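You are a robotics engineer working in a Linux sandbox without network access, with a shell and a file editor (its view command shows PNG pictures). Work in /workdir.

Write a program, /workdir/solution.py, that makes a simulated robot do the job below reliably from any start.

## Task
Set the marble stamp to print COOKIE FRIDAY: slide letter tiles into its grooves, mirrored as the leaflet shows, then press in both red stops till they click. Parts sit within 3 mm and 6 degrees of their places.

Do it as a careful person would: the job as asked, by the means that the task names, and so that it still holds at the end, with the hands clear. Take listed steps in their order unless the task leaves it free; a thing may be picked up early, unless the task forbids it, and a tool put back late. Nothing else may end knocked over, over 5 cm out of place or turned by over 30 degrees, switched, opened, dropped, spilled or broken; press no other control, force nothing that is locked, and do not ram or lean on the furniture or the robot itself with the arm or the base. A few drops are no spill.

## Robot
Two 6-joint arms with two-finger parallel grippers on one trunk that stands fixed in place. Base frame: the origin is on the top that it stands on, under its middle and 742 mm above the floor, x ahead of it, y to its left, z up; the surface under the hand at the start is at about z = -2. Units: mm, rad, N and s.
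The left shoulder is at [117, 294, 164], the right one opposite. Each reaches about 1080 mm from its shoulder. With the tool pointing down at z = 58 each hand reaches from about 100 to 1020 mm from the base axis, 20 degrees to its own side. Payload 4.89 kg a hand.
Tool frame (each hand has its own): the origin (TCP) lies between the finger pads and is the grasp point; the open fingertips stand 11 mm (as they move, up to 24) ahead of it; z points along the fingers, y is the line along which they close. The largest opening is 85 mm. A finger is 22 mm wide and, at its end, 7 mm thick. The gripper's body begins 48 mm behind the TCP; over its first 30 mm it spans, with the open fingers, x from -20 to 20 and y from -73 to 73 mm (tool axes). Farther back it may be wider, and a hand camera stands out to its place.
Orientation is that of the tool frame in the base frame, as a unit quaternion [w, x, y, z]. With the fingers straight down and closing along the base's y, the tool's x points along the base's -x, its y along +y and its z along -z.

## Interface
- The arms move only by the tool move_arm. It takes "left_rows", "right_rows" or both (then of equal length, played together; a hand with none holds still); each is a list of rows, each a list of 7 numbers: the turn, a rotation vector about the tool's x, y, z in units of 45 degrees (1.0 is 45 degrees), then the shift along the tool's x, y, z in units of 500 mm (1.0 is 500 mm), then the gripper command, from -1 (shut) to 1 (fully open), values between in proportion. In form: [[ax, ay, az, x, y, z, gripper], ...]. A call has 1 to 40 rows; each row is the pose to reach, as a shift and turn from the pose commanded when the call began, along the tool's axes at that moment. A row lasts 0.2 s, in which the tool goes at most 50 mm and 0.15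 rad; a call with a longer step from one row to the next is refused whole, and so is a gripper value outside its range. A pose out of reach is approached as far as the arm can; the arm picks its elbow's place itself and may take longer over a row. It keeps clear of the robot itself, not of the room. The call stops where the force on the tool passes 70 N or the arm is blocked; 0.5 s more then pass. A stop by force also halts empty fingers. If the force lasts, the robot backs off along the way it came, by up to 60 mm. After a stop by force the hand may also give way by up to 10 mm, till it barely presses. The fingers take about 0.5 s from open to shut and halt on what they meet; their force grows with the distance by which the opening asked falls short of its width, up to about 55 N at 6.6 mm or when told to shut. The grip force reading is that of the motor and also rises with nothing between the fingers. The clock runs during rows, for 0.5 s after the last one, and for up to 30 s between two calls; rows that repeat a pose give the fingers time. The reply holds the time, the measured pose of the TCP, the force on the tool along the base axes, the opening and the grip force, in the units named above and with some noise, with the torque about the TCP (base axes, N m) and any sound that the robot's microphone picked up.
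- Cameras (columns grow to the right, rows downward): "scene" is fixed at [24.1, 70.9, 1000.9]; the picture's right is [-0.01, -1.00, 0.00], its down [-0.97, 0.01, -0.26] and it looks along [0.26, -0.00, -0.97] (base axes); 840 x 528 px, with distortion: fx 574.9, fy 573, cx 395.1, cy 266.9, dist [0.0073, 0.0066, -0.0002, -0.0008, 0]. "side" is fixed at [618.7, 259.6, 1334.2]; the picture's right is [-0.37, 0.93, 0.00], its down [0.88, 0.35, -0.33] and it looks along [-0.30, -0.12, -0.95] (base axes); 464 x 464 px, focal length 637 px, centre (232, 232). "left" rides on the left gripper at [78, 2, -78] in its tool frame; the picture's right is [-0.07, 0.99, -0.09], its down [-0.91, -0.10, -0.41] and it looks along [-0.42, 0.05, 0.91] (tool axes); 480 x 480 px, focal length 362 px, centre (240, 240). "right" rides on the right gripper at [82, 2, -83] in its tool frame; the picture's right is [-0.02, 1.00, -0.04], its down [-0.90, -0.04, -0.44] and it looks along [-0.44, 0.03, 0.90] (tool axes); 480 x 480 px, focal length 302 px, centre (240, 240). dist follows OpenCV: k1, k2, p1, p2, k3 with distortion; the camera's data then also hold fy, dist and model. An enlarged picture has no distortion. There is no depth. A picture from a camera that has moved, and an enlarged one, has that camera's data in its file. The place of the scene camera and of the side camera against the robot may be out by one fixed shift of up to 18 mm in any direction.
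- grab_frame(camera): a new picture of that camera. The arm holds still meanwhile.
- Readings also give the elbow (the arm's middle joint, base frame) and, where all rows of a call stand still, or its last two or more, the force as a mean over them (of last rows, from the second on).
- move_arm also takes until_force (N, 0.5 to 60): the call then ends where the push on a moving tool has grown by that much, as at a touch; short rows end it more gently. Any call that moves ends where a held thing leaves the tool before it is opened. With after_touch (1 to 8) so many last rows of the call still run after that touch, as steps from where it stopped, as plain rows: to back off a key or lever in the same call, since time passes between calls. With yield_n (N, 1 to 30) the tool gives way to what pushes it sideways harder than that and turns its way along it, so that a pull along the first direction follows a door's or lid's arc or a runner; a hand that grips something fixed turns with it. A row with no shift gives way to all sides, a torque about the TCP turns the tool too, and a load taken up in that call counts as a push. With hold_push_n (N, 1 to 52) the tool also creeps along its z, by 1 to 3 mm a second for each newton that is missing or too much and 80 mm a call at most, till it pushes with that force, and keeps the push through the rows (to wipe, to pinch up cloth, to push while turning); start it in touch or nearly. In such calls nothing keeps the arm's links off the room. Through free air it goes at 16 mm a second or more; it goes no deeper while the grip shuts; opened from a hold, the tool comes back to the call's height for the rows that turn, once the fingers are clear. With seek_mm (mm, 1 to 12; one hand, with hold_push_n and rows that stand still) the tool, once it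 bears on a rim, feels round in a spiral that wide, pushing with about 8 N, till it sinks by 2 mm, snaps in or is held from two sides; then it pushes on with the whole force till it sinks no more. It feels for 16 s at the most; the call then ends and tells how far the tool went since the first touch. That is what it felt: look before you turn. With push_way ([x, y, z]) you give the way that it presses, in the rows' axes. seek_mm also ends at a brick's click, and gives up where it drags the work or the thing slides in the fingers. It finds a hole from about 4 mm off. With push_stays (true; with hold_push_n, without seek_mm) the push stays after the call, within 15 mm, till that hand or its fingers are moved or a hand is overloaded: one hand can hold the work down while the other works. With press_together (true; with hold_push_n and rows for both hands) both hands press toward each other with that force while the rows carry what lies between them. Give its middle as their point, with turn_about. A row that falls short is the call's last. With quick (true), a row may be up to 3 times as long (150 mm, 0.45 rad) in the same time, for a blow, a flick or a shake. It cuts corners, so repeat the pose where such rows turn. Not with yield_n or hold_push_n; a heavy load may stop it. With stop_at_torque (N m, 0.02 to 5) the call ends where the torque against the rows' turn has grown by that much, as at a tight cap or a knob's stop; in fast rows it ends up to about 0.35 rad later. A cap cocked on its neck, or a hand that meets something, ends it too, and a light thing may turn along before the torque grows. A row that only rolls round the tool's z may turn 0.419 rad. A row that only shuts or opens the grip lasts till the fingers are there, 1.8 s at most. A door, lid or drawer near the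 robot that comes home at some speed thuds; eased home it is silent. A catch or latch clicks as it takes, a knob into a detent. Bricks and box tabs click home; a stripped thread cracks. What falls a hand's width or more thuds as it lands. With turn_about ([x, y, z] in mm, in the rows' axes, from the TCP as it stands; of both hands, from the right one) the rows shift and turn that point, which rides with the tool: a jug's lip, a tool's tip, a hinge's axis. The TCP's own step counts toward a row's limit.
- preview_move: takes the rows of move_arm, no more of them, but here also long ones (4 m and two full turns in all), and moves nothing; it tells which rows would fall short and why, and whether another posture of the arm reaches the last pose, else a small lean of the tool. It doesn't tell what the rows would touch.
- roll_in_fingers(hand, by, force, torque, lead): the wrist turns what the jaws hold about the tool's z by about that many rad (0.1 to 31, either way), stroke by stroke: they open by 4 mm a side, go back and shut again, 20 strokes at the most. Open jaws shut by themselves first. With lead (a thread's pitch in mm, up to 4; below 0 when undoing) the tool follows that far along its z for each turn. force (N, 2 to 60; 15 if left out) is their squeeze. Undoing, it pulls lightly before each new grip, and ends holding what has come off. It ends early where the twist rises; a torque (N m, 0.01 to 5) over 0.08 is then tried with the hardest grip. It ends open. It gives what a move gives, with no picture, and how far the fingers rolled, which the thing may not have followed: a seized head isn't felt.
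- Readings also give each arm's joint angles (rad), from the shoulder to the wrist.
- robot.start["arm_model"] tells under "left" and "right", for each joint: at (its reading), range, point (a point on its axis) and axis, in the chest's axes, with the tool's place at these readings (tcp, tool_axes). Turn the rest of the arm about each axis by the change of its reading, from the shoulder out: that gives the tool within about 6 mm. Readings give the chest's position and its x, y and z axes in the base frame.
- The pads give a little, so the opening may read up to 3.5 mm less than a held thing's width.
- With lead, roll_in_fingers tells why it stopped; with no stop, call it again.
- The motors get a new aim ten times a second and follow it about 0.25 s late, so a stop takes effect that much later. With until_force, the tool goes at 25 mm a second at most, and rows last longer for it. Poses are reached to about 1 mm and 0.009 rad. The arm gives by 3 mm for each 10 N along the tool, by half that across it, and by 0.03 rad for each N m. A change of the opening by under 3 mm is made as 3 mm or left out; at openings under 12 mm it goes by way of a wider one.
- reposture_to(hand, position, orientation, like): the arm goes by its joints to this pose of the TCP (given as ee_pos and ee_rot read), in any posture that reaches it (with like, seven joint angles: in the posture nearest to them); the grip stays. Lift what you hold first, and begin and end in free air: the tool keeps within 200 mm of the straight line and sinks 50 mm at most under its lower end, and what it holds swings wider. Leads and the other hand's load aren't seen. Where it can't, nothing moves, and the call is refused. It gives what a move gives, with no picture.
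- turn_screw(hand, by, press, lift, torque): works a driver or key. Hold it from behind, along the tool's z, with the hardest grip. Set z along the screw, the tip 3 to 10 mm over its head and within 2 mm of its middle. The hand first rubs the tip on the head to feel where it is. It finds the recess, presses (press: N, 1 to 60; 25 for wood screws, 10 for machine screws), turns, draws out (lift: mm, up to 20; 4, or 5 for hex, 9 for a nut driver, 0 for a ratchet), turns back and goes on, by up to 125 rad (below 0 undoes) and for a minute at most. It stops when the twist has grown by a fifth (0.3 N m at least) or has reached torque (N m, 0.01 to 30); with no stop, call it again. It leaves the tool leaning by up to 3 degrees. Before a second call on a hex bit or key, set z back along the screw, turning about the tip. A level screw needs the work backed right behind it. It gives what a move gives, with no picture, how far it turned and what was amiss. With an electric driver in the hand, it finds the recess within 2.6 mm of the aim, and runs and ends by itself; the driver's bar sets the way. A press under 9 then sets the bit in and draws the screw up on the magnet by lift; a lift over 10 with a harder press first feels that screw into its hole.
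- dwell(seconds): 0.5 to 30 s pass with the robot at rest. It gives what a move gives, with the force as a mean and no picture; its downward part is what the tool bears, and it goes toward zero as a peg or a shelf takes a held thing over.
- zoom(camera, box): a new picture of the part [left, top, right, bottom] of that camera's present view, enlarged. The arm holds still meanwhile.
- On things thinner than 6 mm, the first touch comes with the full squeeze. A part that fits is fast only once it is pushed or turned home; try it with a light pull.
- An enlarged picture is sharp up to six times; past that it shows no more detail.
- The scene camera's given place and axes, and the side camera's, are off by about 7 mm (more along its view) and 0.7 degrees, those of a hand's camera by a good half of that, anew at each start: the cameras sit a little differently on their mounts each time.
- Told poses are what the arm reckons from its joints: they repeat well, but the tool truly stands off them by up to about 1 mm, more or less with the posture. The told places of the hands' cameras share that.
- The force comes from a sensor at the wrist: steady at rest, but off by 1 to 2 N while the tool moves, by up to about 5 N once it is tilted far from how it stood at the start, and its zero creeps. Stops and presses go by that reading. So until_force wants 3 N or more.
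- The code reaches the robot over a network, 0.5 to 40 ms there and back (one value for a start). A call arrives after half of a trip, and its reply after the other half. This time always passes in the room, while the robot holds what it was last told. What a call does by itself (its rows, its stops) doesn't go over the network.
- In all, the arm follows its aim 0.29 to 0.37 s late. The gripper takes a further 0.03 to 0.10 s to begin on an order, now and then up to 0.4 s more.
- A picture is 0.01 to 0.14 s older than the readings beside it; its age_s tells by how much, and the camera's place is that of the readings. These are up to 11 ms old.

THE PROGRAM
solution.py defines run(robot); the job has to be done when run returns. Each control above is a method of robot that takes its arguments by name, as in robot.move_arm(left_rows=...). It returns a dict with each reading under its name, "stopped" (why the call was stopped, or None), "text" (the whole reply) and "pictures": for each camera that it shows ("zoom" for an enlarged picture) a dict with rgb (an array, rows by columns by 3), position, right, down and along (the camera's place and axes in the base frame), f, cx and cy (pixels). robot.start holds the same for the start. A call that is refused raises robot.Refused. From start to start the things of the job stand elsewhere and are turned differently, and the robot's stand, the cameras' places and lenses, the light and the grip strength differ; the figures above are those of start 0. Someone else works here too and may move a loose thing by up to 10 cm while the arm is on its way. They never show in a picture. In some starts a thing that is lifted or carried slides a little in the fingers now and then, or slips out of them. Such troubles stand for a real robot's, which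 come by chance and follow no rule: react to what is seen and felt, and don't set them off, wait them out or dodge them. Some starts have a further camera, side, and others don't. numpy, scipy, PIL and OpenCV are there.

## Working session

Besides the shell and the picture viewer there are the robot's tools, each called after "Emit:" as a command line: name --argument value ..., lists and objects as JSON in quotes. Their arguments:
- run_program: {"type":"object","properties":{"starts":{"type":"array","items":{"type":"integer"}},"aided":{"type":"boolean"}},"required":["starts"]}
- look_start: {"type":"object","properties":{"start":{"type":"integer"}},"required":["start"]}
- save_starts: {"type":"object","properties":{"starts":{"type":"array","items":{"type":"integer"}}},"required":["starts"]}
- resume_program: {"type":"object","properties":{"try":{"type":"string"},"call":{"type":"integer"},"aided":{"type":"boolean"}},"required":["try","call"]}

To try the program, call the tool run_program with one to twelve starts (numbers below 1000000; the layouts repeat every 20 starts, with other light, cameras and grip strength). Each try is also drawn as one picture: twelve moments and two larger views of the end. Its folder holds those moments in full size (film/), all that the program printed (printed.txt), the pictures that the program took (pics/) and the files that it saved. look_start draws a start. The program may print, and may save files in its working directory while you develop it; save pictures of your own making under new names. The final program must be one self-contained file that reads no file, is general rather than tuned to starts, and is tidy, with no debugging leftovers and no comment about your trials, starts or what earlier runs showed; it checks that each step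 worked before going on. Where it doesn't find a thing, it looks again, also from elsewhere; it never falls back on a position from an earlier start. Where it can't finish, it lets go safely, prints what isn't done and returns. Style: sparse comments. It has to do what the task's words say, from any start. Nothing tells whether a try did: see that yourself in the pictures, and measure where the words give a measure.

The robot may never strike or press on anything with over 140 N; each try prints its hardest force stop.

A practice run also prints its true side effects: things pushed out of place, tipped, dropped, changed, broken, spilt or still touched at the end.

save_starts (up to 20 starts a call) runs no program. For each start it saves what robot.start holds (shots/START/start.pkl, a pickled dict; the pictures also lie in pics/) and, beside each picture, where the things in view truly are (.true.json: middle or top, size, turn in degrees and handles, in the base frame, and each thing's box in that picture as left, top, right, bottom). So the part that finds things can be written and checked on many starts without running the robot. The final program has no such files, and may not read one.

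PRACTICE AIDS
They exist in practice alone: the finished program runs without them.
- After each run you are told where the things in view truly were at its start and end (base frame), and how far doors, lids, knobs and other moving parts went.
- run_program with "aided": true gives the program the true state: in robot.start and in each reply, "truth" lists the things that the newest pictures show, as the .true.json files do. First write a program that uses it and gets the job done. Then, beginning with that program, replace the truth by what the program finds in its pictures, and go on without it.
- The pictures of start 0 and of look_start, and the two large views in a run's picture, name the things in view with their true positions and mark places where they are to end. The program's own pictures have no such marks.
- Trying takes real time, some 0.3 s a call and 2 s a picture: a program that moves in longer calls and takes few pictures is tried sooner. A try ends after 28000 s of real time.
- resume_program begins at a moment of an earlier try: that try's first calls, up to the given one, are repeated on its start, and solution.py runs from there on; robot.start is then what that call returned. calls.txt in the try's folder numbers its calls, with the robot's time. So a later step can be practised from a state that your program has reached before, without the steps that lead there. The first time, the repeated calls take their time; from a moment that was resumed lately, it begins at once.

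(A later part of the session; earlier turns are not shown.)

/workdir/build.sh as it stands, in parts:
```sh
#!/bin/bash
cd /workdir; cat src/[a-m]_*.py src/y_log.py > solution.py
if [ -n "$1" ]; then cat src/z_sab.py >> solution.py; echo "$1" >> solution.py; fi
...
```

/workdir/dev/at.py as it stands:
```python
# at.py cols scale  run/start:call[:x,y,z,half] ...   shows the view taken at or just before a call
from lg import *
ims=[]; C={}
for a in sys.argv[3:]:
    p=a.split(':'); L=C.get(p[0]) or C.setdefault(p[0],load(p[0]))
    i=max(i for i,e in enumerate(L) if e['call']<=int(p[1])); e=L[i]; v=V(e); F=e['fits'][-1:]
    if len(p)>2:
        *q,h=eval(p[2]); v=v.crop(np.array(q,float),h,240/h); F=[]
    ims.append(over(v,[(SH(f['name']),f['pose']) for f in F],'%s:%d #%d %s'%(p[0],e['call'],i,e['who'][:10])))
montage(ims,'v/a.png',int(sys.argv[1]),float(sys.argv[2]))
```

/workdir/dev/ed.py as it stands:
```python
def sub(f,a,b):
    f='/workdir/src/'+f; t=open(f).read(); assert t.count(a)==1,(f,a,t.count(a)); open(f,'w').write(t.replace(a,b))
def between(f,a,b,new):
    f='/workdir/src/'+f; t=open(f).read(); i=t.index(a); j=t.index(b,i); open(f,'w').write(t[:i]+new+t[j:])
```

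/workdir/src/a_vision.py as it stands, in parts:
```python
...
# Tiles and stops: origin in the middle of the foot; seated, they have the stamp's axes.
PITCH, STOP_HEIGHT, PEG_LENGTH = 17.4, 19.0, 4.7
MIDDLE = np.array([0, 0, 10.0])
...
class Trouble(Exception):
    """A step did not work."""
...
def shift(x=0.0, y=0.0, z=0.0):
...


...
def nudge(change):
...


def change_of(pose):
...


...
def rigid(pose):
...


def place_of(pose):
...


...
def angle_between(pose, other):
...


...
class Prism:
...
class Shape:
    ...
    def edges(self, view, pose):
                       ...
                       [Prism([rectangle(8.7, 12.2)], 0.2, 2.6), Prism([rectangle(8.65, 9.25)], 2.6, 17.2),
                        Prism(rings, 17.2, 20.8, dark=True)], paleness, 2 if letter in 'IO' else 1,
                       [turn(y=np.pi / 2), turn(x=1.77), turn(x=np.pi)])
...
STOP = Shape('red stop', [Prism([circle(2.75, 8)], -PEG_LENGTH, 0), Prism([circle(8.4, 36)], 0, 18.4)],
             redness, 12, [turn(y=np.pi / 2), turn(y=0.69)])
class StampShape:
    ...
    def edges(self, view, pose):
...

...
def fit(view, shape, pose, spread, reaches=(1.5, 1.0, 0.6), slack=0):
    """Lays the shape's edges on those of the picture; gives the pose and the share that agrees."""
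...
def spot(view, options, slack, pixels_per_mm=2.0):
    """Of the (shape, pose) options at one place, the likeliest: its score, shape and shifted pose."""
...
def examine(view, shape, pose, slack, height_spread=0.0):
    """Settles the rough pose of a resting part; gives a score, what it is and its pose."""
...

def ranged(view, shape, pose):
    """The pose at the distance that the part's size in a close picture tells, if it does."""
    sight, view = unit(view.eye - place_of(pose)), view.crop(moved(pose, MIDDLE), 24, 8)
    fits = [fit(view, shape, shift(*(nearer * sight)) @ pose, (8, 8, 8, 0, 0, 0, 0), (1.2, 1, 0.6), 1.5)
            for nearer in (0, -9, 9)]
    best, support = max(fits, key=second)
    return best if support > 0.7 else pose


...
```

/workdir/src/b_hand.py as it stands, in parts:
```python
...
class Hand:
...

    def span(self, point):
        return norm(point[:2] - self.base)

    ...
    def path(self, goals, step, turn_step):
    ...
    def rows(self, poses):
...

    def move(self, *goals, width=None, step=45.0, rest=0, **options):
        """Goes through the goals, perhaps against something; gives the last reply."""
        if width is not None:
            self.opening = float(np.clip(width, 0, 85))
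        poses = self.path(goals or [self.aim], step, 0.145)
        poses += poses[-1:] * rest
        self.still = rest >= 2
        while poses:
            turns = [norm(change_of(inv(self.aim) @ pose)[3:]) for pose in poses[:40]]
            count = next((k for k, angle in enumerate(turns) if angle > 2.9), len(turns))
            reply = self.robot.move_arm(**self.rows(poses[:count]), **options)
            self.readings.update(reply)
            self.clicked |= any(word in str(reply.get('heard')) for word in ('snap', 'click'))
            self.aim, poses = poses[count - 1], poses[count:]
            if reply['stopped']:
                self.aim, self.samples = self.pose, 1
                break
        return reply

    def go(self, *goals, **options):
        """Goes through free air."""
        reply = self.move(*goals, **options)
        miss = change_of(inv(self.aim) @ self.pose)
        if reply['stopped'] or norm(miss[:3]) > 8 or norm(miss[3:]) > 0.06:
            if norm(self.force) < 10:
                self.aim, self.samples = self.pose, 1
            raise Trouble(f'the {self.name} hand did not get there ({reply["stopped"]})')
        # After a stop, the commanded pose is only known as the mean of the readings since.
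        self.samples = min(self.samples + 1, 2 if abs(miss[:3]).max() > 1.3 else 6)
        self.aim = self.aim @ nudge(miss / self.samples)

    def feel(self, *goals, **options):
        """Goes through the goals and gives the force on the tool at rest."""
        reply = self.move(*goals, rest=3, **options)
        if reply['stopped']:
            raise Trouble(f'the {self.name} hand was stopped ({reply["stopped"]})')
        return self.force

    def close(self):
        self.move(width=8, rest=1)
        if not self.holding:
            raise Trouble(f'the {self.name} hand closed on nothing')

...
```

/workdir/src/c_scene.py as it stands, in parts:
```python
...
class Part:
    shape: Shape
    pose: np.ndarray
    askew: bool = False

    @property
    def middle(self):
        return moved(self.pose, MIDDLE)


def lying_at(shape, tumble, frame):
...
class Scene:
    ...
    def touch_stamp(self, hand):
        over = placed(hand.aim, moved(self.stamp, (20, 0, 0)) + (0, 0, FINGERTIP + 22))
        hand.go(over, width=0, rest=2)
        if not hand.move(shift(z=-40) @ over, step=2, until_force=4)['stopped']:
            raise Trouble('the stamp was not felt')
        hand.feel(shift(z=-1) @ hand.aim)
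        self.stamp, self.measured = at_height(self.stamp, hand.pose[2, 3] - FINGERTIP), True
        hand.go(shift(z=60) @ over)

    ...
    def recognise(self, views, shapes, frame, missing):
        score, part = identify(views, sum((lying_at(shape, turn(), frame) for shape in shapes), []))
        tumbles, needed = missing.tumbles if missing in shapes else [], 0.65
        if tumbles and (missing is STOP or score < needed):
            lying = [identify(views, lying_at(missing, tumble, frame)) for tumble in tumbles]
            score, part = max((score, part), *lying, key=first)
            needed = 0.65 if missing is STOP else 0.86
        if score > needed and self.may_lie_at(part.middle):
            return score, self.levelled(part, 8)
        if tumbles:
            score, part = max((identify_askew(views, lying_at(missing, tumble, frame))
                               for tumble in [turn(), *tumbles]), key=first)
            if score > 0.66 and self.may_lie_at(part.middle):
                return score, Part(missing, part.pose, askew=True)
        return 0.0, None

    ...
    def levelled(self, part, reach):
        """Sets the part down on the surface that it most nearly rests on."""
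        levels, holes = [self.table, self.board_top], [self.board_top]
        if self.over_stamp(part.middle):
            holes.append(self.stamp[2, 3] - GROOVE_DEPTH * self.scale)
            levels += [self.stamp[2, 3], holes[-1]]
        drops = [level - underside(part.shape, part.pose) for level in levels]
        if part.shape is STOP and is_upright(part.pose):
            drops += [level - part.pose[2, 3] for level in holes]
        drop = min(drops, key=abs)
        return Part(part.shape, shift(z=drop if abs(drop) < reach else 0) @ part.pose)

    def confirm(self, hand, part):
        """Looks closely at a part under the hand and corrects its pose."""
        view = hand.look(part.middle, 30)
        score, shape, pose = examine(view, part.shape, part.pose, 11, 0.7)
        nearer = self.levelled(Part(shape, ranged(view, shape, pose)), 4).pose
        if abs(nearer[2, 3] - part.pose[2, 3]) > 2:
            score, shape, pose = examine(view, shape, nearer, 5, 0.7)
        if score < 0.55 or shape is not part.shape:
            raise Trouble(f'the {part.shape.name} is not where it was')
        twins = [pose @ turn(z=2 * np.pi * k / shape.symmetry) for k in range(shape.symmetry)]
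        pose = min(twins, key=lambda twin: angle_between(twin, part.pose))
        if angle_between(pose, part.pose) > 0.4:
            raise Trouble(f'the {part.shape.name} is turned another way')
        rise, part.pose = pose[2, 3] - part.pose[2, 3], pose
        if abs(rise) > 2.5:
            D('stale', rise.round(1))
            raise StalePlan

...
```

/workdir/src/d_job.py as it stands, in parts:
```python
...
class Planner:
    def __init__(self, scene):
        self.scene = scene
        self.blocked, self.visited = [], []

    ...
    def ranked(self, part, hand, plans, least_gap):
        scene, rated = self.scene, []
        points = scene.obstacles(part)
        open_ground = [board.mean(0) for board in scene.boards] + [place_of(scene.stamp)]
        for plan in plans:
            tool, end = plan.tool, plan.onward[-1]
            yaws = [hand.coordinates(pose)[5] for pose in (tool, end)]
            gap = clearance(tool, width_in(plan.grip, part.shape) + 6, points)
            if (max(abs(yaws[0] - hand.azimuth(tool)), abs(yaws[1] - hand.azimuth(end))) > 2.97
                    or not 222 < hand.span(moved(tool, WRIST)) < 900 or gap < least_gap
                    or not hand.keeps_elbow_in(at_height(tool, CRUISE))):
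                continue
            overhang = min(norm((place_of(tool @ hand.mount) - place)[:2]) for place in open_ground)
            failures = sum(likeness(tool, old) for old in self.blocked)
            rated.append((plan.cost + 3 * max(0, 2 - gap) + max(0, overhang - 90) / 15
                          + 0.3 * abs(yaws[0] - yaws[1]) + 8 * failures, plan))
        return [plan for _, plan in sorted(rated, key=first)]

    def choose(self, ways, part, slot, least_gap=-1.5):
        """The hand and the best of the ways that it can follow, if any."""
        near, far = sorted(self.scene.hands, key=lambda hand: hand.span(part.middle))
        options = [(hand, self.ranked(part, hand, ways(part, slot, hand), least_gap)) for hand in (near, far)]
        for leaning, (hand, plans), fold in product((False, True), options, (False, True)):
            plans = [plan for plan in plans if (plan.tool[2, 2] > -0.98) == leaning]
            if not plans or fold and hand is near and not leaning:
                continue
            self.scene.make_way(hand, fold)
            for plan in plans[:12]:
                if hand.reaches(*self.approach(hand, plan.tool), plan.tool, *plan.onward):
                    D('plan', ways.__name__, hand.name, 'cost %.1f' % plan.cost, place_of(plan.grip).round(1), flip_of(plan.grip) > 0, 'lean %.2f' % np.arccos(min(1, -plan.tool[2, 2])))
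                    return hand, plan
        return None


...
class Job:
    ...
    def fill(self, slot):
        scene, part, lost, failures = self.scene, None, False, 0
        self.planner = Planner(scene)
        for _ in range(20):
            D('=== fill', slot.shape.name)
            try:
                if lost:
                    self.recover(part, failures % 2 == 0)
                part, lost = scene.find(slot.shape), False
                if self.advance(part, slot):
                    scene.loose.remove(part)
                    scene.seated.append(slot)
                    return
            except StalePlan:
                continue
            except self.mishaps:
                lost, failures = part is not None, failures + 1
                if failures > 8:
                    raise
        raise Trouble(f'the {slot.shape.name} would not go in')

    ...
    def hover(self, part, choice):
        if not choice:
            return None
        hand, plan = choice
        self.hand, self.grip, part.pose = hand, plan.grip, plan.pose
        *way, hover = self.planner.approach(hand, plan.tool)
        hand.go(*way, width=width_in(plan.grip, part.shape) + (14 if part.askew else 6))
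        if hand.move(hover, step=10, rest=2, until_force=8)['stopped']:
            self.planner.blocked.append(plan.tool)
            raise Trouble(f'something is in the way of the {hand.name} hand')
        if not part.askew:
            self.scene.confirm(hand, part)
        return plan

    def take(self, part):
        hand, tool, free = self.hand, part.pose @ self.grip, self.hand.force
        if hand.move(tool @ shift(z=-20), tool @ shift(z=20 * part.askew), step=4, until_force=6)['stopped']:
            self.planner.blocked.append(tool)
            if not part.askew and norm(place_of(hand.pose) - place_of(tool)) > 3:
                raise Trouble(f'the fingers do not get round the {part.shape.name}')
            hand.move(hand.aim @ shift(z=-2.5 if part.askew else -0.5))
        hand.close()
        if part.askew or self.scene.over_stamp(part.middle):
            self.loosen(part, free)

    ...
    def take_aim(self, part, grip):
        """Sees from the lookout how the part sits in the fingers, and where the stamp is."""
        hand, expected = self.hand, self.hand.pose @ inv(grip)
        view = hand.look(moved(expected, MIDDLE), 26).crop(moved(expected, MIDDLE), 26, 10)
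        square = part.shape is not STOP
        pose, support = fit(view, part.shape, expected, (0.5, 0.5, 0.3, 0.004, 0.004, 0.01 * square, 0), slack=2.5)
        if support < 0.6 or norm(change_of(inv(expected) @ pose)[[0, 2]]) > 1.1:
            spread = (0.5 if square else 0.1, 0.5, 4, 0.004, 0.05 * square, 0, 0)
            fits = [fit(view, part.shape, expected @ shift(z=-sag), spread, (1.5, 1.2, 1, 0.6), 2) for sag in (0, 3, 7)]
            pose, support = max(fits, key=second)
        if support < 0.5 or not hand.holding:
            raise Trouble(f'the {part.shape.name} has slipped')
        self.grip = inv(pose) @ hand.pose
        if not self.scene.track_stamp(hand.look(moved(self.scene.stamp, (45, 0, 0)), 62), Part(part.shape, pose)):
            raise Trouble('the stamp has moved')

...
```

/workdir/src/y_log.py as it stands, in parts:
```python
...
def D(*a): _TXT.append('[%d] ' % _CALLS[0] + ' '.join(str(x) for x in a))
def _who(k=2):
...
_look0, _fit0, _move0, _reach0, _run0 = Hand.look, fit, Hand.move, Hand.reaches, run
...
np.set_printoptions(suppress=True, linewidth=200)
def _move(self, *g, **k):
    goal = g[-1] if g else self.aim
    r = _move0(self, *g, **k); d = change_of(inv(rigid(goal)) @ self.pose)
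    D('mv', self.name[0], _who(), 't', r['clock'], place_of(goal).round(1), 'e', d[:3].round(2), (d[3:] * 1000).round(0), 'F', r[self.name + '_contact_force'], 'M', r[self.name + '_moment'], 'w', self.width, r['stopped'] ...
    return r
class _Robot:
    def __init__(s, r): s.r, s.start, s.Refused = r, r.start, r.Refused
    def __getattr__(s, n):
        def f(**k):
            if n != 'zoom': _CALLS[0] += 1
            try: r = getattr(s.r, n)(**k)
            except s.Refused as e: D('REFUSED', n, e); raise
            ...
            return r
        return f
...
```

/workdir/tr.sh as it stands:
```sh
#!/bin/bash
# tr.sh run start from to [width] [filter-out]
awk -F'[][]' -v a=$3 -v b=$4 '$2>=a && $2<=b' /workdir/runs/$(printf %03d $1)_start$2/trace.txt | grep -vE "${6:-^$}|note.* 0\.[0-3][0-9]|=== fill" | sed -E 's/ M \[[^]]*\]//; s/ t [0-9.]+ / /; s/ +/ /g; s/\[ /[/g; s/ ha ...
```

```bash
cd /workdir && cat > dev/e1.py <<'E'
from ed import sub, between
sub('a_vision.py','''def ranged(view, shape, pose):''','''def best_fit(view, shape, fits):
    """A stop's outline also has to enclose its colour, since tiles behind it offer false edges."""
    colours = [spot(view, [(shape, pose)], 0)[0] if shape is STOP else 0 for pose, _ in fits]
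    return fits[np.argmax([support + 2 * colour for (_, support), colour in zip(fits, colours)])]


def ranged(view, shape, pose):''')
sub('a_vision.py','best, support = max(fits, key=second)','best, support = best_fit(view, shape, fits)')
between('d_job.py','''        if support < 0.6 or norm(change_of(inv(expected)''','''        if support < 0.5 or not hand.holding:''','''        x, _, z = place_of(inv(expected) @ pose)
        if support < 0.6 or z < 0 and np.hypot(x, z) > 1.1:
            spread = (0.5 if square else 0.1, 0.5, 4, 0.004, 0.05 * square, 0, 0)
            fits = [fit(view, part.shape, expected @ shift(z=-sag), spread, (1.5, 1.2, 1, 0.6), 2)
                    for sag in (0, 3, 7)]
            pose, support = best_fit(view, part.shape, fits)
''')
E
python3 dev/e1.py; ./tr.sh 25 131 455 540 150 "from_above|park|fold|short|note.*( 0.00)|fit |clearing|let_go<" | head -40; ./tr.sh 25 131 866 870 150 "fit"
```

```text
[455] mv r set_down<advance [150. -0.5 38.1] e [-0.35 0.21 -0.45] [2. -4. -4.] F [0.1, -0.2, 0.0] w 24.1 
[456] mv r set_down<advance [150. -0.5 12.1] e [-0.72 0.03 -9.05] [2. -4. -4.] F [0.6, -0.3, 1.0] w 24.1 stopped in row 11 (right hand): the force on 
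[457] mv r release<set_down [150.7 -0.3 21.2] e [0. -0. 0.] [0. -0. 0.] F [0.0, -0.1, 0.2] w 31.4 
[458] mv r draw_back<set_down [150.6 -0.3 49.2] e [-0.1 -0.07 0.2 ] [0. -0. -0.] F [0.2, -0.5, -0.3] w 31.4 
[459] mv r draw_back<set_down [150.6 -0.3 74.1] e [0.11 -0.31 0. ] [0. -0. -0.] F [-0.2, -0.6, -0.3] w 31.4 
[464] note [149. -2. 2.] 0.90 tile Y [150.2 -1.1 2. ] 180.0 
[472] plan tippings right cost 0.0 [-0. -23.2 -5.8] False lean 1.05
[473] mv r hover<advance [144.5 45. 180. ] e [0.04 -0.16 1.26] [5. 3. 3.] F [-5.6, -2.3, -3.4] w 23.1 
[474] mv r hover<advance [144.5 45. 31.2] e [0.64 -0.21 0.46] [1. -2. -4.] F [-5.8, -2.3, -3.7] w 23.1 
[475] exam confirm<hover tile Y 0.83 [150.39 -1.66 10.98] yaw 13.31 s 0.9579 lean [0. 0.]
[475] exam confirm<hover tile Y 0.80 [151.45 -8.99 -0.99] yaw 19.88 s 0.9579 lean [0. 0.]
[475] stale -12.6
[476] plan tippings right cost 0.0 [-0. -23.2 -5.8] False lean 1.05
[477] mv r hover<advance [135.6 34.7 180. ] e [0.16 -0.04 0.28] [2. 2. -2.] F [-4.3, -2.3, -4.0] w 23.1 
[478] mv r hover<advance [135.6 34.7 18.6] e [-0.08 0.29 -0.21] [2. 2. -2.] F [-4.4, -2.1, -3.7] w 23.1 
[479] exam confirm<hover tile Y 0.80 [153.64 -9.24 -1.38] yaw 14.59 s 0.9579 lean [0. 0.]
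[480] mv r take<advance [148. 12.2 4.2] e [0.57 0.27 -19.08] [1. 1. -1.] F [-5.3, -2.5, -3.6] w 23.1 stopped in row 6 (right hand): the force on the t
[480] TROUBLE take<advance the fingers do not get round the tile Y
[482] mv r draw_back<let_go [137.6 51.4 28.2] e [-0.69 0.13 -0.26] [2. -2. -0.] F [-4.7, -2.2, -4.3] w 23.1 
[483] mv r draw_back<let_go [137.4 51.6 52.9] e [-0.58 0.28 0.06] [1. -1. -0.] F [-4.6, -2.2, -3.9] w 23.1 
[498] note [149. 1. 2.] 0.89 tile Y [149.7 0.8 2. ] 180.0 
[499] plan tippings left cost 0.0 [0. 23.2 -5.8] True lean 1.05
[500] mv l hover<advance [156.7 -45.1 180. ] e [-0.4 0.81 -0.09] [-2. -2. 1.] F [-0.2, 0.1, 2.1] w 22.4 
[501] mv l hover<advance [156.7 -45.1 31.2] e [-0.36 0.39 -0.28] [-0. -4. 1.] F [-0.3, 0.8, 2.9] w 22.4 
[502] exam confirm<hover tile Y 0.81 [147.76 -3.04 11.6 ] yaw -6.00 s 0.9579 lean [0. -0.]
[503] mv l take<advance [145.4 -25.1 17.1] e [2.19 12.17 -23.92] [198. -3. -114.] F [-0.1, -0.7, 2.8] w 22.4 
[504] mv l close<take [145.4 -25.1 17.1] e [2.1 12.17 -23.87] [198. -3. -114.] F [0.0, -0.6, 2.6] w 7.3 
[504] TROUBLE close<take the left hand closed on nothing
[506] mv l draw_back<let_go [142.9 -49.2 31.1] e [2.55 17.42 -22.89] [198. -6. -115.] F [-0.5, 0.5, 1.8] w 7.3 
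[506] TROUBLE draw_back<let_go the left hand did not get there (None)
[507] mv l draw_back<let_go [158.3 -69.5 69.8] e [0.11 0.63 0.19] [-3. 1. 2.] F [-0.8, 0.5, 1.9] w 7.3 
[518] note [148. -0. 2.] 0.90 tile Y [150.1 -1.5 2. ] 180.0 
[526] plan tippings right cost 0.0 [-0. -23.2 -5.8] False lean 1.05
[527] mv r hover<advance [144.9 44.7 180. ] e [-0.29 -0.04 0.29] [-0. 2. 4.] F [-5.2, -2.3, -3.5] w 22.8 
[528] mv r hover<advance [144.9 44.7 31.2] e [0.48 -0.13 -0.03] [-4. -0. -3.] F [-5.5, -1.9, -4.1] w 22.8 
[529] exam confirm<hover tile Y 0.83 [150.33 -1.59 10.9 ] yaw 13.07 s 0.9579 lean [0. 0.]
[529] exam confirm<hover tile Y 0.82 [149.93 -3.88 5.6 ] yaw 20.78 s 0.9579 lean [0. 0.]
[529] stale -6.0
[530] plan tippings right cost 0.0 [-0. -23.2 -5.8] False lean 1.05
[531] mv r hover<advance [133.4 39.5 180. ] e [-0.31 -0.65 -0.34] [1. 1. -1.] F [-4.0, -1.9, -4.3] w 22.8 
[866] mv r hover<advance [189.3 217.3 65.5] e [0.32 -0.11 -30.32] [-0. 3. 0.] F [-0.3, -0.5, 0.0] w 21.4 
[867] exam confirm<hover red stop 0.99 [189.21 222.54 6.21] yaw -93.75 s 0.9579 lean [0. 0.]
[867] exam confirm<hover red stop 0.99 [189.16 220.88 9.71] yaw -94.40 s 0.9579 lean [0. 0.]
[867] stale 4.4
[868] short choose<advance right: row 4, 5 (row 4:  the other arm; short by 12.0 mm and 0.0 rad
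[869] plan seatings right cost 0.2 [4.2 0. 33.6] True lean 0.00
[870] mv r hover<advance [190.9 217.3 180. ] e [0.77 -0.53 -30.5 ] [2. -4. 3.] F [-0.3, -0.2, -0.1] w 21.4 
[870] TROUBLE hover<advance the right hand did not get there (None)
```

```bash
cd /workdir && cat > dev/e1.py <<'E'
from ed import sub, between
between('b_hand.py','''    def move(self, *goals,''','''    def close(self):''','''    def move(self, *goals, width=None, step=45.0, rest=0, **options):
        """Goes through the goals, perhaps against something; tells what stopped it, if anything."""
        if width is not None:
            self.opening = float(np.clip(width, 0, 85))
        poses = self.path(goals or [self.aim], step, 0.145)
        poses += poses[-1:] * rest
        self.still = rest >= 2
        while poses:
            turns = [angle_between(self.aim, pose) for pose in poses[:40]]
            count = next((k for k, angle in enumerate(turns) if angle > 2.9), len(turns))
            reply = self.robot.move_arm(**self.rows(poses[:count]), **options)
            self.readings.update(reply)
            self.clicked |= any(word in str(reply.get('heard')) for word in ('snap', 'click'))
            self.aim, poses = poses[count - 1], poses[count:]
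            if reply['stopped'] or self.astray and norm(self.force) < 15:
                self.aim, self.samples = self.pose, 1
                if not reply['stopped']:
                    raise Trouble(f'the {self.name} hand cannot reach that far')
                return reply['stopped']
        return None

    def go(self, *goals, **options):
        """Goes through free air."""
        stopped = self.move(*goals, **options)
        if stopped or self.astray:
            raise Trouble(f'the {self.name} hand did not get there ({stopped or "blocked"})')
        # After a stop, the commanded pose is only known as the mean of the readings since.
        miss = change_of(inv(self.aim) @ self.pose)
        self.samples = min(self.samples + 1, 2 if abs(miss[:3]).max() > 1.3 else 6)
        self.aim = self.aim @ nudge(miss / self.samples)

    def feel(self, *goals, **options):
        """Goes through the goals and gives the force on the tool at rest."""
        stopped = self.move(*goals, rest=3, **options)
        if stopped:
            raise Trouble(f'the {self.name} hand was stopped ({stopped})')
        return self.force

''')
sub('b_hand.py','''    def span(self, point):''','''    @property
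    def astray(self):
        return norm(place_of(self.pose) - place_of(self.aim)) > 8 or angle_between(self.pose, self.aim) > 0.06

    def span(self, point):''')
sub('c_scene.py',"until_force=4)['stopped']:","until_force=4):")
sub('d_job.py','''        if hand.move(hover, step=10, rest=2, until_force=8)['stopped']:
            self.planner.blocked.append(plan.tool)
            raise Trouble(f'something is in the way of the {hand.name} hand')
''','''        hand.go(hover, step=10, rest=2, until_force=8)
''')
sub('d_job.py','''until_force=6)['stopped']:
            self.planner.blocked.append(tool)
''','''until_force=6):
''')
sub('d_job.py','self.blocked, self.visited = [], []','self.chosen, self.failed, self.visited = [], [], []')
sub('d_job.py','for old in self.blocked','for old in self.failed')
sub('d_job.py','''                    return hand, plan
''','''                    self.chosen = [plan.tool]
                    return hand, plan
''')
sub('d_job.py','''                lost, failures = part is not None, failures + 1
''','''                self.planner.failed += self.planner.chosen
                lost, failures = part is not None, failures + 1
''')
sub('c_scene.py','''most nearly rests on."""''','''most nearly rests on, if one is within reach."""''')
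sub('c_scene.py','''            levels += [self.stamp[2, 3], holes[-1]]''','''            levels += [self.stamp[2, 3], holes[-1], holes[-1] + TILE_HEIGHT * self.scale]''')
sub('c_scene.py','''        return Part(part.shape, shift(z=drop if abs(drop) < reach else 0) @ part.pose)''','''        return Part(part.shape, shift(z=drop) @ part.pose) if abs(drop) < reach else None''')
sub('c_scene.py','self.levelled(part, 8)','self.levelled(part, 8) or part')
sub('c_scene.py','''ranged(view, shape, pose)), 4).pose
        if abs(nearer[2, 3] - part.pose[2, 3]) > 2:
            score, shape, pose = examine(view, shape, nearer, 5, 0.7)''','''ranged(view, shape, pose)), 4)
        if nearer and abs(nearer.pose[2, 3] - part.pose[2, 3]) > 2:
            score, shape, pose = examine(view, shape, nearer.pose, 5, 0.7)''')
sub('a_vision.py','PITCH, STOP_HEIGHT, PEG_LENGTH = 17.4, 19.0, 4.7','PITCH, TILE_HEIGHT, STOP_HEIGHT, PEG_LENGTH = 17.4, 20.8, 19.0, 4.7')
sub('a_vision.py','Prism(rings, 17.2, 20.8, dark=True)','Prism(rings, 17.2, TILE_HEIGHT, dark=True)')
between('y_log.py','def _move(self','class _Robot','''def _move(self, *g, **k):
    goal = g[-1] if g else self.aim
    self.readings.pop('heard', None)
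    try: return _move0(self, *g, **k)
    finally:
        d = change_of(inv(rigid(goal)) @ self.pose); r = self.readings
        D('mv', self.name[0], _who(), 't', r['clock'], place_of(goal).round(1), 'e', d[:3].round(2), (d[3:] * 1000).round(0), 'F', r[self.name + '_contact_force'], 'M', r[self.name + '_moment'], 'w', self.width, r['stopped'] or '', r.get('heard', ''))
''')
E
python3 dev/e1.py; grep -n "\['stopped'\]" src/[cd]_*; ./build.sh "DROP=[2,7,12,13]"
```

```text
(no output)
```

Emit:
run_program --starts '[132,133,134,136,137]' --aided true

```text
start 132: the program ran to its end; ended at 1163 s after 746 calls; force stops 0; side effects: none; picture: runs/026_start132/film.png
truly, at the start (base frame, mm): letter e tile middle [238.0, 243.0, 20.0], turned -150.0 degrees; letter i tile middle [323.0, -329.0, 20.0], turned 7.0 degrees; letter k tile middle [371.0, -299.0, 20.0], turned 78.0 degrees; letter o tile middle [422.0, -238.0, 20.0], turned 5.0 degrees; letter o tile middle [343.0, -218.0, 20.0], turned 145.0 degrees; letter c tile middle [204.0, 220.0, 20.0], turned -16.0 degrees; letter y tile middle [367.0, -143.0, 20.0], turned 49.0 degrees; letter a tile middle [273.0, 265.0, 20.0], turned 26.0 degrees; letter d tile middle [276.0, 347.0, 20.0], turned 69.0 degrees; letter i tile middle [302.0, -200.0, 20.0], turned -48.0 degrees; letter r tile middle [221.0, 285.0, 20.0], turned -47.0 degrees; letter f tile middle [212.0, 333.0, 20.0], turned -139.0 degrees; red stop middle [179.0, 278.0, 17.0], turned 89.0 degrees; red stop middle [293.0, -264.0, 17.0], turned 158.0 degrees; salt drum middle [490.0, 372.0, 90.0], turned -127.0 degrees; cookie stamp leaflet middle [562.0, 12.0, 120.0], turned -83.0 degrees
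truly, at the end (base frame, mm): letter e tile middle [321.0, 127.0, 37.0], turned -68.0 degrees; letter i tile middle [301.0, 66.0, 37.0], turned -68.0 degrees; letter k tile middle [333.0, 96.0, 37.0], turned -68.0 degrees; letter o tile middle [345.0, 65.0, 37.0], turned -68.0 degrees; letter o tile middle [339.0, 81.0, 37.0], turned 112.0 degrees; letter c tile middle [351.0, 50.0, 37.0], turned -68.0 degrees; letter y tile middle [283.0, 112.0, 37.0], turned -68.0 degrees; letter a tile middle [289.0, 96.0, 37.0], turned -68.0 degrees; letter d tile middle [295.0, 81.0, 37.0], turned -68.0 degrees; letter i tile middle [327.0, 112.0, 37.0], turned -68.0 degrees; letter r tile middle [307.0, 50.0, 37.0], turned -68.0 degrees; letter f tile middle [314.0, 35.0, 37.0], turned -68.0 degrees; red stop middle [358.0, 33.0, 34.0], turned -22.0 degrees; red stop middle [320.0, 18.0, 34.0], turned 153.0 degrees; salt drum middle [490.0, 372.0, 90.0], turned -127.0 degrees
[64]E:s [92]I:s [122]K:s*rts [211]O:s [239]O:s [265]C:s(carry)s [319]Y:s [347]A:s*rts [434]D:s [471]I:s(carry)s [521]R:s [547]F:s [578]p:s*rs [689]p:s*s Done: all tiles are set and both stops have clicked.
wide fits [74, 107]
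[273] TROUBLE carry<_carry the right hand did not get there (stopped in row 6 (right hand): the held thing left the tool; the comm
[479] TROUBLE carry<_carry the right hand did not get there (stopped in row 9 (right hand): the held thing left the tool; the comm

start 133: the program ran to its end; ended at 998 s after 653 calls; force stops 0; side effects: none; picture: runs/026_start133/film.png
truly, at the start (base frame, mm): letter e tile middle [262.0, 333.0, 20.0], turned -82.0 degrees; letter i tile middle [236.0, 422.0, 20.0], turned 23.0 degrees; letter k tile middle [301.0, -53.0, 20.0], turned -102.0 degrees; letter o tile middle [393.0, -84.0, 20.0], turned 142.0 degrees; letter o tile middle [347.0, -168.0, 20.0], turned 20.0 degrees; letter c tile middle [321.0, -116.0, 20.0], turned 34.0 degrees; letter y tile middle [279.0, 467.0, 20.0], turned 140.0 degrees; letter a tile middle [221.0, 387.0, 20.0], turned -128.0 degrees; letter d tile middle [342.0, -47.0, 20.0], turned -71.0 degrees; letter i tile middle [303.0, 351.0, 20.0], turned 77.0 degrees; letter r tile middle [221.0, 300.0, 20.0], turned 168.0 degrees; letter f tile middle [305.0, -184.0, 20.0], turned 144.0 degrees; red stop middle [275.0, -151.0, 17.0], turned -46.0 degrees; red stop middle [193.0, 366.0, 17.0], turned -169.0 degrees; cookie stamp leaflet middle [553.0, 135.0, 130.0], turned -79.0 degrees; marble cookie stamp middle [316.0, 161.0, 15.0], turned -82.0 degrees
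truly, at the end (base frame, mm): letter e tile middle [329.0, 230.0, 38.0], turned -82.0 degrees; letter i tile middle [292.0, 171.0, 38.0], turned -83.0 degrees; letter k tile middle [334.0, 194.0, 38.0], turned -82.0 degrees; letter o tile middle [337.0, 176.0, 38.0], turned 98.0 degrees; letter o tile middle [339.0, 159.0, 38.0], turned -82.0 degrees; letter c tile middle [341.0, 141.0, 38.0], turned -82.0 degrees; letter y tile middle [285.0, 224.0, 38.0], turned -82.0 degrees; letter a tile middle [288.0, 206.0, 38.0], turned -83.0 degrees; letter d tile middle [290.0, 188.0, 38.0], turned -83.0 degrees; letter i tile middle [332.0, 212.0, 38.0], turned 98.0 degrees; letter r tile middle [295.0, 153.0, 38.0], turned -83.0 degrees; letter f tile middle [297.0, 135.0, 38.0], turned -83.0 degrees; red stop middle [300.0, 115.0, 35.0], turned -44.0 degrees; red stop middle [344.0, 121.0, 35.0], turned -53.0 degrees; salt drum middle [598.0, -310.0, 88.0], turned -140.0 degrees; cookie stamp leaflet middle [553.0, 135.0, 130.0], turned -79.0 degrees
[64]E:s [95]I:s [123]K:s*s [174]O:s(carry)s(confirm)s [244]O:s [269]C:s [294]Y:s [330]A:s*s [397]D:s [426]I:s [451]R:s [482]F:s [508]p:s*r(take)rs [595]p:s*s Done: all tiles are set and both stops have clicked.
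[183] TROUBLE carry<_carry the right hand did not get there (stopped in row 6 (right hand): the held thing left the tool; the comm
[203] TROUBLE confirm<hover the tile O is not where it was
[536] TROUBLE take<advance the fingers do not get round the red stop

start 134: the program ran to its end; ended at 1236 s after 812 calls; force stops 0; side effects: none; picture: runs/026_start134/film.png
truly, at the start (base frame, mm): letter e tile middle [308.0, -340.0, 15.0], turned 75.0 degrees; letter i tile middle [358.0, -336.0, 15.0], turned -120.0 degrees; letter k tile middle [422.0, -263.0, 15.0], turned -138.0 degrees; letter o tile middle [340.0, -211.0, 15.0], turned -141.0 degrees; letter o tile middle [306.0, 198.0, 15.0], turned -116.0 degrees; letter c tile middle [255.0, 164.0, 15.0], turned 98.0 degrees; letter y tile middle [316.0, 279.0, 15.0], turned 77.0 degrees; letter a tile middle [244.0, 215.0, 15.0], turned 88.0 degrees; letter d tile middle [381.0, -218.0, 15.0], turned -143.0 degrees; letter i tile middle [220.0, 173.0, 15.0], turned -167.0 degrees; letter r tile middle [346.0, -285.0, 15.0], turned 109.0 degrees; letter f tile middle [235.0, 277.0, 15.0], turned 11.0 degrees; red stop middle [312.0, -282.0, 12.0], turned 109.0 degrees; red stop middle [201.0, 232.0, 12.0], turned 2.0 degrees; cookie stamp leaflet middle [583.0, -18.0, 121.0], turned -77.0 degrees; tumbler middle [546.0, -450.0, 38.0], turned 131.0 degrees
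truly, at the end (base frame, mm): letter e tile middle [335.0, 75.0, 32.0], turned -87.0 degrees; letter i tile middle [297.0, 23.0, 32.0], turned -87.0 degrees; letter k tile middle [337.0, 42.0, 32.0], turned -87.0 degrees; letter o tile middle [338.0, 9.0, 32.0], turned -87.0 degrees; letter o tile middle [338.0, 25.0, 32.0], turned -87.0 degrees; letter c tile middle [339.0, -8.0, 32.0], turned -87.0 degrees; letter y tile middle [295.0, 73.0, 32.0], turned -87.0 degrees; letter a tile middle [296.0, 56.0, 32.0], turned -87.0 degrees; letter d tile middle [297.0, 40.0, 32.0], turned -87.0 degrees; letter i tile middle [336.0, 58.0, 32.0], turned 93.0 degrees; letter r tile middle [298.0, 7.0, 32.0], turned -87.0 degrees; letter f tile middle [298.0, -10.0, 32.0], turned -87.0 degrees; red stop middle [312.0, -282.0, 12.0], turned 109.0 degrees; red stop middle [340.0, -25.0, 34.0], turned -118.0 degrees
[64]E:s [94]I:s [120]K:s*rts [207]O:s [237]O:s [264]C:s [292]Y:s [325]A:s*s [381]D:s [407]I:s [435]R:s [461]F:s FAILED 12 [497]  the stop did not click
[497]p:s*rs(carry)s(press)ss(press)ss(press)ss(press)ss(press)ss(take_aim)ss(press) Stopped: the stop did not click
Not done: red stop, red stop
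wide fits [19, 38, 46, 96]
[547] TROUBLE carry<_carry the left hand did not get there (stopped in row 4 (left hand): the held thing left the tool; the comman
[580] TROUBLE press<advance the stop did not click
[619] TROUBLE press<advance the stop did not click
[658] TROUBLE press<advance the stop did not click
[697] TROUBLE press<advance the stop did not click
[737] TROUBLE press<advance the stop did not click

start 136: the program ran to its end; ended at 1220 s after 808 calls; force stops 0; side effects: none; picture: runs/026_start136/film.png
truly, at the start (base frame, mm): letter e tile middle [370.0, -254.0, 19.0], turned -116.0 degrees; letter i tile middle [230.0, 397.0, 19.0], turned -63.0 degrees; letter k tile middle [237.0, 263.0, 19.0], turned 71.0 degrees; letter o tile middle [285.0, -176.0, 19.0], turned 1.0 degrees; letter o tile middle [307.0, -216.0, 19.0], turned -92.0 degrees; letter c tile middle [304.0, -254.0, 19.0], turned 67.0 degrees; letter y tile middle [346.0, -171.0, 19.0], turned 162.0 degrees; letter a tile middle [314.0, 349.0, 19.0], turned 63.0 degrees; letter d tile middle [281.0, 401.0, 19.0], turned -90.0 degrees; letter i tile middle [249.0, 342.0, 19.0], turned 70.0 degrees; letter r tile middle [260.0, -260.0, 19.0], turned 60.0 degrees; letter f tile middle [267.0, 292.0, 19.0], turned -87.0 degrees; red stop middle [201.0, 315.0, 15.0], turned -167.0 degrees; red stop middle [241.0, -209.0, 15.0], turned 159.0 degrees; cookie stamp leaflet middle [556.0, 170.0, 132.0], turned -76.0 degrees; tumbler middle [555.0, -287.0, 42.0], turned 29.0 degrees
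truly, at the end (base frame, mm): letter e tile middle [372.0, 183.0, 35.0], turned -94.0 degrees; letter i tile middle [328.0, 136.0, 35.0], turned -94.0 degrees; letter k tile middle [370.0, 150.0, 35.0], turned -94.0 degrees; letter o tile middle [368.0, 133.0, 35.0], turned -94.0 degrees; letter o tile middle [367.0, 117.0, 35.0], turned -94.0 degrees; letter c tile middle [366.0, 100.0, 35.0], turned -94.0 degrees; letter y tile middle [331.0, 186.0, 35.0], turned -94.0 degrees; letter a tile middle [330.0, 169.0, 35.0], turned -94.0 degrees; letter d tile middle [329.0, 153.0, 35.0], turned -94.0 degrees; letter i tile middle [371.0, 166.0, 35.0], turned 86.0 degrees; letter r tile middle [326.0, 120.0, 35.0], turned -94.0 degrees; letter f tile middle [326.0, 103.0, 35.0], turned -94.0 degrees; red stop middle [365.0, 82.0, 32.0], turned -19.0 degrees; red stop middle [324.0, 85.0, 32.0], turned -104.0 degrees; cookie stamp leaflet middle [556.0, 170.0, 132.0], turned -76.0 degrees
[64]E:s [94]I:s [122]K:s*r(confirm)rts [228]O:s [259]O:s [285]C:s [312]Y:s [339]A:s*rtr(take)rts [477]D:s [534]I:s [592]R:s [621]F:s [652]p:s*rs [760]p:s*s Done: all tiles are set and both stops have clicked.
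wide fits [88]
[149] TROUBLE confirm<hover the tile K is not where it was
[399] TROUBLE take<advance the fingers do not get round the tile A

start 137: the program ran to its end; ended at 1174 s after 715 calls; force stops 0; side effects: none; picture: runs/026_start137/film.png
truly, at the start (base frame, mm): letter e tile middle [427.0, -259.0, 18.0], turned -88.0 degrees; letter i tile middle [219.0, 373.0, 18.0], turned -64.0 degrees; letter k tile middle [293.0, -285.0, 18.0], turned -122.0 degrees; letter o tile middle [340.0, -293.0, 18.0], turned -168.0 degrees; letter o tile middle [327.0, -244.0, 18.0], turned -165.0 degrees; letter c tile middle [208.0, 220.0, 18.0], turned 72.0 degrees; letter y tile middle [406.0, -142.0, 18.0], turned 52.0 degrees; letter a tile middle [219.0, 309.0, 18.0], turned -101.0 degrees; letter d tile middle [265.0, 382.0, 18.0], turned 106.0 degrees; letter i tile middle [330.0, -189.0, 18.0], turned -3.0 degrees; letter r tile middle [258.0, 262.0, 18.0], turned 106.0 degrees; letter f tile middle [285.0, 312.0, 18.0], turned 111.0 degrees; red stop middle [187.0, 291.0, 15.0], turned 31.0 degrees; red stop middle [289.0, -236.0, 15.0], turned 168.0 degrees; cookie stamp leaflet middle [564.0, 83.0, 118.0], turned -89.0 degrees; washing-up liquid middle [501.0, -467.0, 107.0], turned -15.0 degrees
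truly, at the end (base frame, mm): letter e tile middle [376.0, 134.0, 36.0], turned -113.0 degrees; letter i tile middle [315.0, 101.0, 36.0], turned -113.0 degrees; letter k tile middle [362.0, 101.0, 36.0], turned -113.0 degrees; letter o tile middle [348.0, 68.0, 36.0], turned -113.0 degrees; letter o tile middle [355.0, 85.0, 36.0], turned -113.0 degrees; letter c tile middle [342.0, 52.0, 36.0], turned -113.0 degrees; letter y tile middle [336.0, 150.0, 36.0], turned -113.0 degrees; letter a tile middle [329.0, 134.0, 36.0], turned -113.0 degrees; letter d tile middle [322.0, 118.0, 36.0], turned -113.0 degrees; letter i tile middle [369.0, 117.0, 36.0], turned -113.0 degrees; letter r tile middle [308.0, 85.0, 36.0], turned -113.0 degrees; letter f tile middle [302.0, 69.0, 36.0], turned -113.0 degrees; red stop middle [334.0, 34.0, 33.0], turned -88.0 degrees; red stop middle [294.0, 51.0, 33.0], turned -57.0 degrees; washing-up liquid middle [501.0, -467.0, 107.0], turned -15.0 degrees
[64]E:s [95]I:s [123]K:s*rts [211]O:s [239]O:s [270]C:s [298]Y:s [329]A:s*r(hover)r(hover)rts [445]D:s [488]I:s [515]R:s [548]F:s [574]p:s*s [642]p:s*rs Done: all tiles are set and both stops have clicked.
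[355] TROUBLE hover<advance the left hand did not get there (stopped in row 15 (left hand): the force on the tool changed by as mu
[370] TROUBLE hover<advance the left hand did not get there (stopped in row 15 (left hand): the force on the tool changed by as mu
```

```bash
cd /workdir && ./tr.sh 26 134 545 620 120 "mv|short|note.*( 0.00|tile)|fit |clearing|seat " | head -12; ./tr.sh 26 137 345 400 150 "from_above|park|fold|short|note.*( 0.00)|fit |clearing|let_go<|draw_back|set_down|note.*tile [^A]" | head -20;  ./tr.sh 26 136 477 534 110 "fit|exam|slide|sinks" | head -24
```

```text
[547] TROUBLE carry<_carry the left hand did not get there (stopped in row 4 (left hand): the held thing left the tool; 
[559] note [187. -46. 1.] 0.83 red stop [186.2 -45.8 5.5] 0.0 
[562] plan seatings right cost 0.2 [4.2 0. 33.6] True lean 0.00
[566] exam confirm<hover red stop 0.77 [185.94 -45.68 -5.19] yaw 14.67 s 0.9573 lean [0. 0.]
[580] TROUBLE press<advance the stop did not click
[596] note [338. -24. 35.] 0.91 red stop [337.9 -23.4 41.9] 0.0 
[597] plan seatings right cost 0.2 [4.2 0. 33.6] True lean 0.00
[600] exam confirm<hover red stop 0.80 [338.22 -26.58 31.91] yaw -103.52 s 0.9573 lean [0. 0.]
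[600] exam confirm<hover red stop 0.86 [339.6 -22.22 22.32] yaw -100.25 s 0.9573 lean [0. 0.]
[600] stale -10.0
[601] plan seatings right cost 0.2 [4.2 0. 33.6] True lean 0.00
[604] exam confirm<hover red stop 0.87 [339.45 -21.96 22.53] yaw -103.00 s 0.9573 lean [0. 0.]
[352] note [273. 119. 3.] 0.92 tile A [273.2 118.9 3.6] 101.0 
[353] plan removals left cost 5.3 [0. 18.8 6.2] True lean 0.01
[354] mv l hover<advance [272.8 118.7 180. ] e [0.28 -0.08 0. ] [-1. -5. 1.] F [-0.8, -0.1, 1.9] w 23.6 
[355] mv l hover<advance [272.8 118.7 51.2] e [-0.3 -0.03 -3.19] [-1. -5. 1.] F [-0.4, 0.0, 1.2] w 23.6 stopped in row 15 (left hand): the force on th
[355] TROUBLE hover<advance the left hand did not get there (stopped in row 15 (left hand): the force on the tool changed by as much as was asked; the
[367] note [275. 120. 3.] 0.92 tile A [273. 119.1 3.6] 101.0 
[368] plan removals left cost 5.3 [0. 18.8 6.2] True lean 0.01
[369] mv l hover<advance [273.2 118.9 180. ] e [-0.12 0.36 -0. ] [-1. -3. 1.] F [-0.6, -0.6, 0.1] w 32.4 
[370] mv l hover<advance [273.2 118.9 51.2] e [-0.06 0.69 -4.12] [-2. -1. 1.] F [-0.4, -0.3, 1.9] w 32.4 stopped in row 15 (left hand): the force on t
[370] TROUBLE hover<advance the left hand did not get there (stopped in row 15 (left hand): the force on the tool changed by as much as was asked; the
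[382] note [275. 120. 3.] 0.92 tile A [273.2 118.9 3.9] 101.0 
[383] plan removals left cost 5.9 [0. 19.9 12. ] False lean 0.04
[384] mv l hover<advance [267. 118.3 180. ] e [0.45 -0.39 -0.39] [-4. 1. 2.] F [0.2, -0.1, 0.6] w 24.4 
[385] mv l hover<advance [267. 118.3 51.4] e [0.33 -0.12 -0.55] [-2. 1. 2.] F [0.0, 0.4, 1.0] w 24.4 
[386] exam confirm<hover tile A 0.90 [283.13 122.45 6.44] yaw -67.34 s 1.0241 lean [39.2 -93.5]
[387] mv l take<advance [268.3 116.4 24. ] e [0.07 -0.16 -0.27] [4. 2. 5.] F [-0.6, 0.3, 0.5] w 24.4 
[388] mv l close<take [268.3 116.4 24. ] e [0.07 -0.16 -0.27] [4. 2. -5.] F [-0.7, -0.5, 0.2] w 17.6 
[400] note [168. 2. 3.] 0.96 tile A [169.2 2. 4.1] 101.0 
[477] seat tile A A 0.93 [0.01 0.2 -0. ]
[479] mv l park<make_way [445. 286.2 470. ] e [-0.6 0.75 0. ] [4. -2. 6.] F [-0.6, 0.2, -1.0] w 24.9 
[480] short choose<advance right: row 5, 6, 7, 8, 9, 10 (row 5:  the other arm; short by 156.0 mm and 0.349 ra
[481] short choose<advance right: row 5, 6, 7, 8, 9, 10 (row 5:  the other arm; short by 161.0 mm and 0.349 ra
[482] short choose<advance right: row 5, 6, 7, 8, 9, 10 (row 5:  the other arm; short by 151.0 mm and 0.332 ra
[483] short choose<advance right: row 5, 6, 7, 8, 9, 10 (row 5:  the other arm; short by 166.0 mm and 0.367 ra
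[484] short choose<advance right: row 5, 6, 7, 8, 9, 10 (row 5:  the other arm; short by 151.0 mm and 0.332 ra
[485] short choose<advance right: row 5, 6, 7, 8, 9, 10 (row 5:  the other arm; short by 156.0 mm and 0.349 ra
[486] short choose<advance right: row 5, 6, 7, 8, 9, 10 (row 5:  the other arm; short by 161.0 mm and 0.349 ra
[487] short choose<advance right: row 5, 6, 7, 8, 9, 10 (row 5:  the other arm; short by 166.0 mm and 0.367 ra
[488] mv l fold<make_way [140. 286.2 550. ] e [0.5 -0.05 0.4 ] [2. -4. 4.] F [0.3, -0.5, -0.7] w 24.9 
[489] mv l fold<make_way [96.9 268.6 700. ] e [0.18 0.69 -0.1 ] [3. -5. -1.] F [-0.4, 0.2, -0.7] w 24.9 
[490] mv l fold<make_way [88.5 221.1 715. ] e [-0.17 -0.5 0.8 ] [-1. 4. 0.] F [-0.5, -1.1, -0.4] w 24.9 
[491] mv l fold<make_way [26.9 190.1 715. ] e [0.08 0.61 -0.1 ] [-2. 1. 1.] F [-0.1, -0.5, -0.8] w 24.9 
[492] short choose<advance right: row 5 (row 5: joint 3 at its end (1 is at the shoulder); short by 30.0 mm an
[493] short choose<advance right: row 5 (row 5: joint 3 at its end (1 is at the shoulder); short by 35.0 mm an
[494] short choose<advance right: row 5 (row 5: joint 3 at its end (1 is at the shoulder); short by 24.0 mm an
[495] short choose<advance right: row 5, 6 (row 5: joint 3 at its end (1 is at the shoulder); short by 39.0 mm
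[496] short choose<advance right: row 5 (row 5: joint 3 at its end (1 is at the shoulder); short by 24.0 mm an
[497] short choose<advance right: row 5 (row 5: joint 3 at its end (1 is at the shoulder); short by 30.0 mm an
[498] short choose<advance right: row 5 (row 5: joint 3 at its end (1 is at the shoulder); short by 35.0 mm an
[499] short choose<advance right: row 5, 6 (row 5: joint 3 at its end (1 is at the shoulder); short by 39.0 mm
[500] mv l park<make_way [88.5 221.1 715. ] e [0.18 0.38 0.2 ] [1. 4. -2.] F [0.3, 0.1, -0.3] w 24.9 
[501] mv l park<make_way [96.9 268.6 700. ] e [-0.85 0.07 -0.2 ] [0. 0. 1.] F [-0.3, -0.8, 0.6] w 24.9 
```

```bash
cd /workdir && ./tr.sh 26 136 500 520 130 "fit|exam|slide|sinks|park" | head -8; python3 dev/at.py 4 0.7 26/134:559:186,-46,5,30 26/134:566 26/134:604 26/137:352:273,119,4,70
```

```text
[504] short choose<advance left: row 7 (row 7:  the robot's body; short by 13.0 mm and 0.0 rad
[505] plan seatings left cost 10.2 [-4.3 0. 35.4] True lean 0.25
[506] mv l hover<advance [280.7 412.3 180. ] e [-0.66 -0.16 0.45] [-1. -0. -1.] F [-0.4, -0.5, 0.1] w 24.9 
[507] mv l hover<advance [280.7 412.3 69.5] e [-0.43 -0.46 -0.48] [1. -3. -0.] F [-0.3, 0.0, 0.2] w 24.9 
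[509] mv l take<advance [280.5 404.2 42.3] e [-0.24 -0.44 -0.25] [1. -3. 3.] F [-0.5, -0.8, -0.2] w 24.9 
[510] mv l close<take [280.5 404.2 42.3] e [-0.24 -0.44 -0.25] [1. -3. 3.] F [-0.4, -0.8, 0.0] w 17.7 
[511] mv l carry<_carry [323.2 79.7 76.9] e [-1.06 -0.55 -0.66] [0. -2. -3.] F [-1.4, -0.3, -0.1] w 17.7 
[516] mv l lower<advance [321.2 58.7 61.7] e [0.31 -0.89 0.16] [-1. 3. -1.] F [-0.1, -1.0, 0.1] w 17.7 
```

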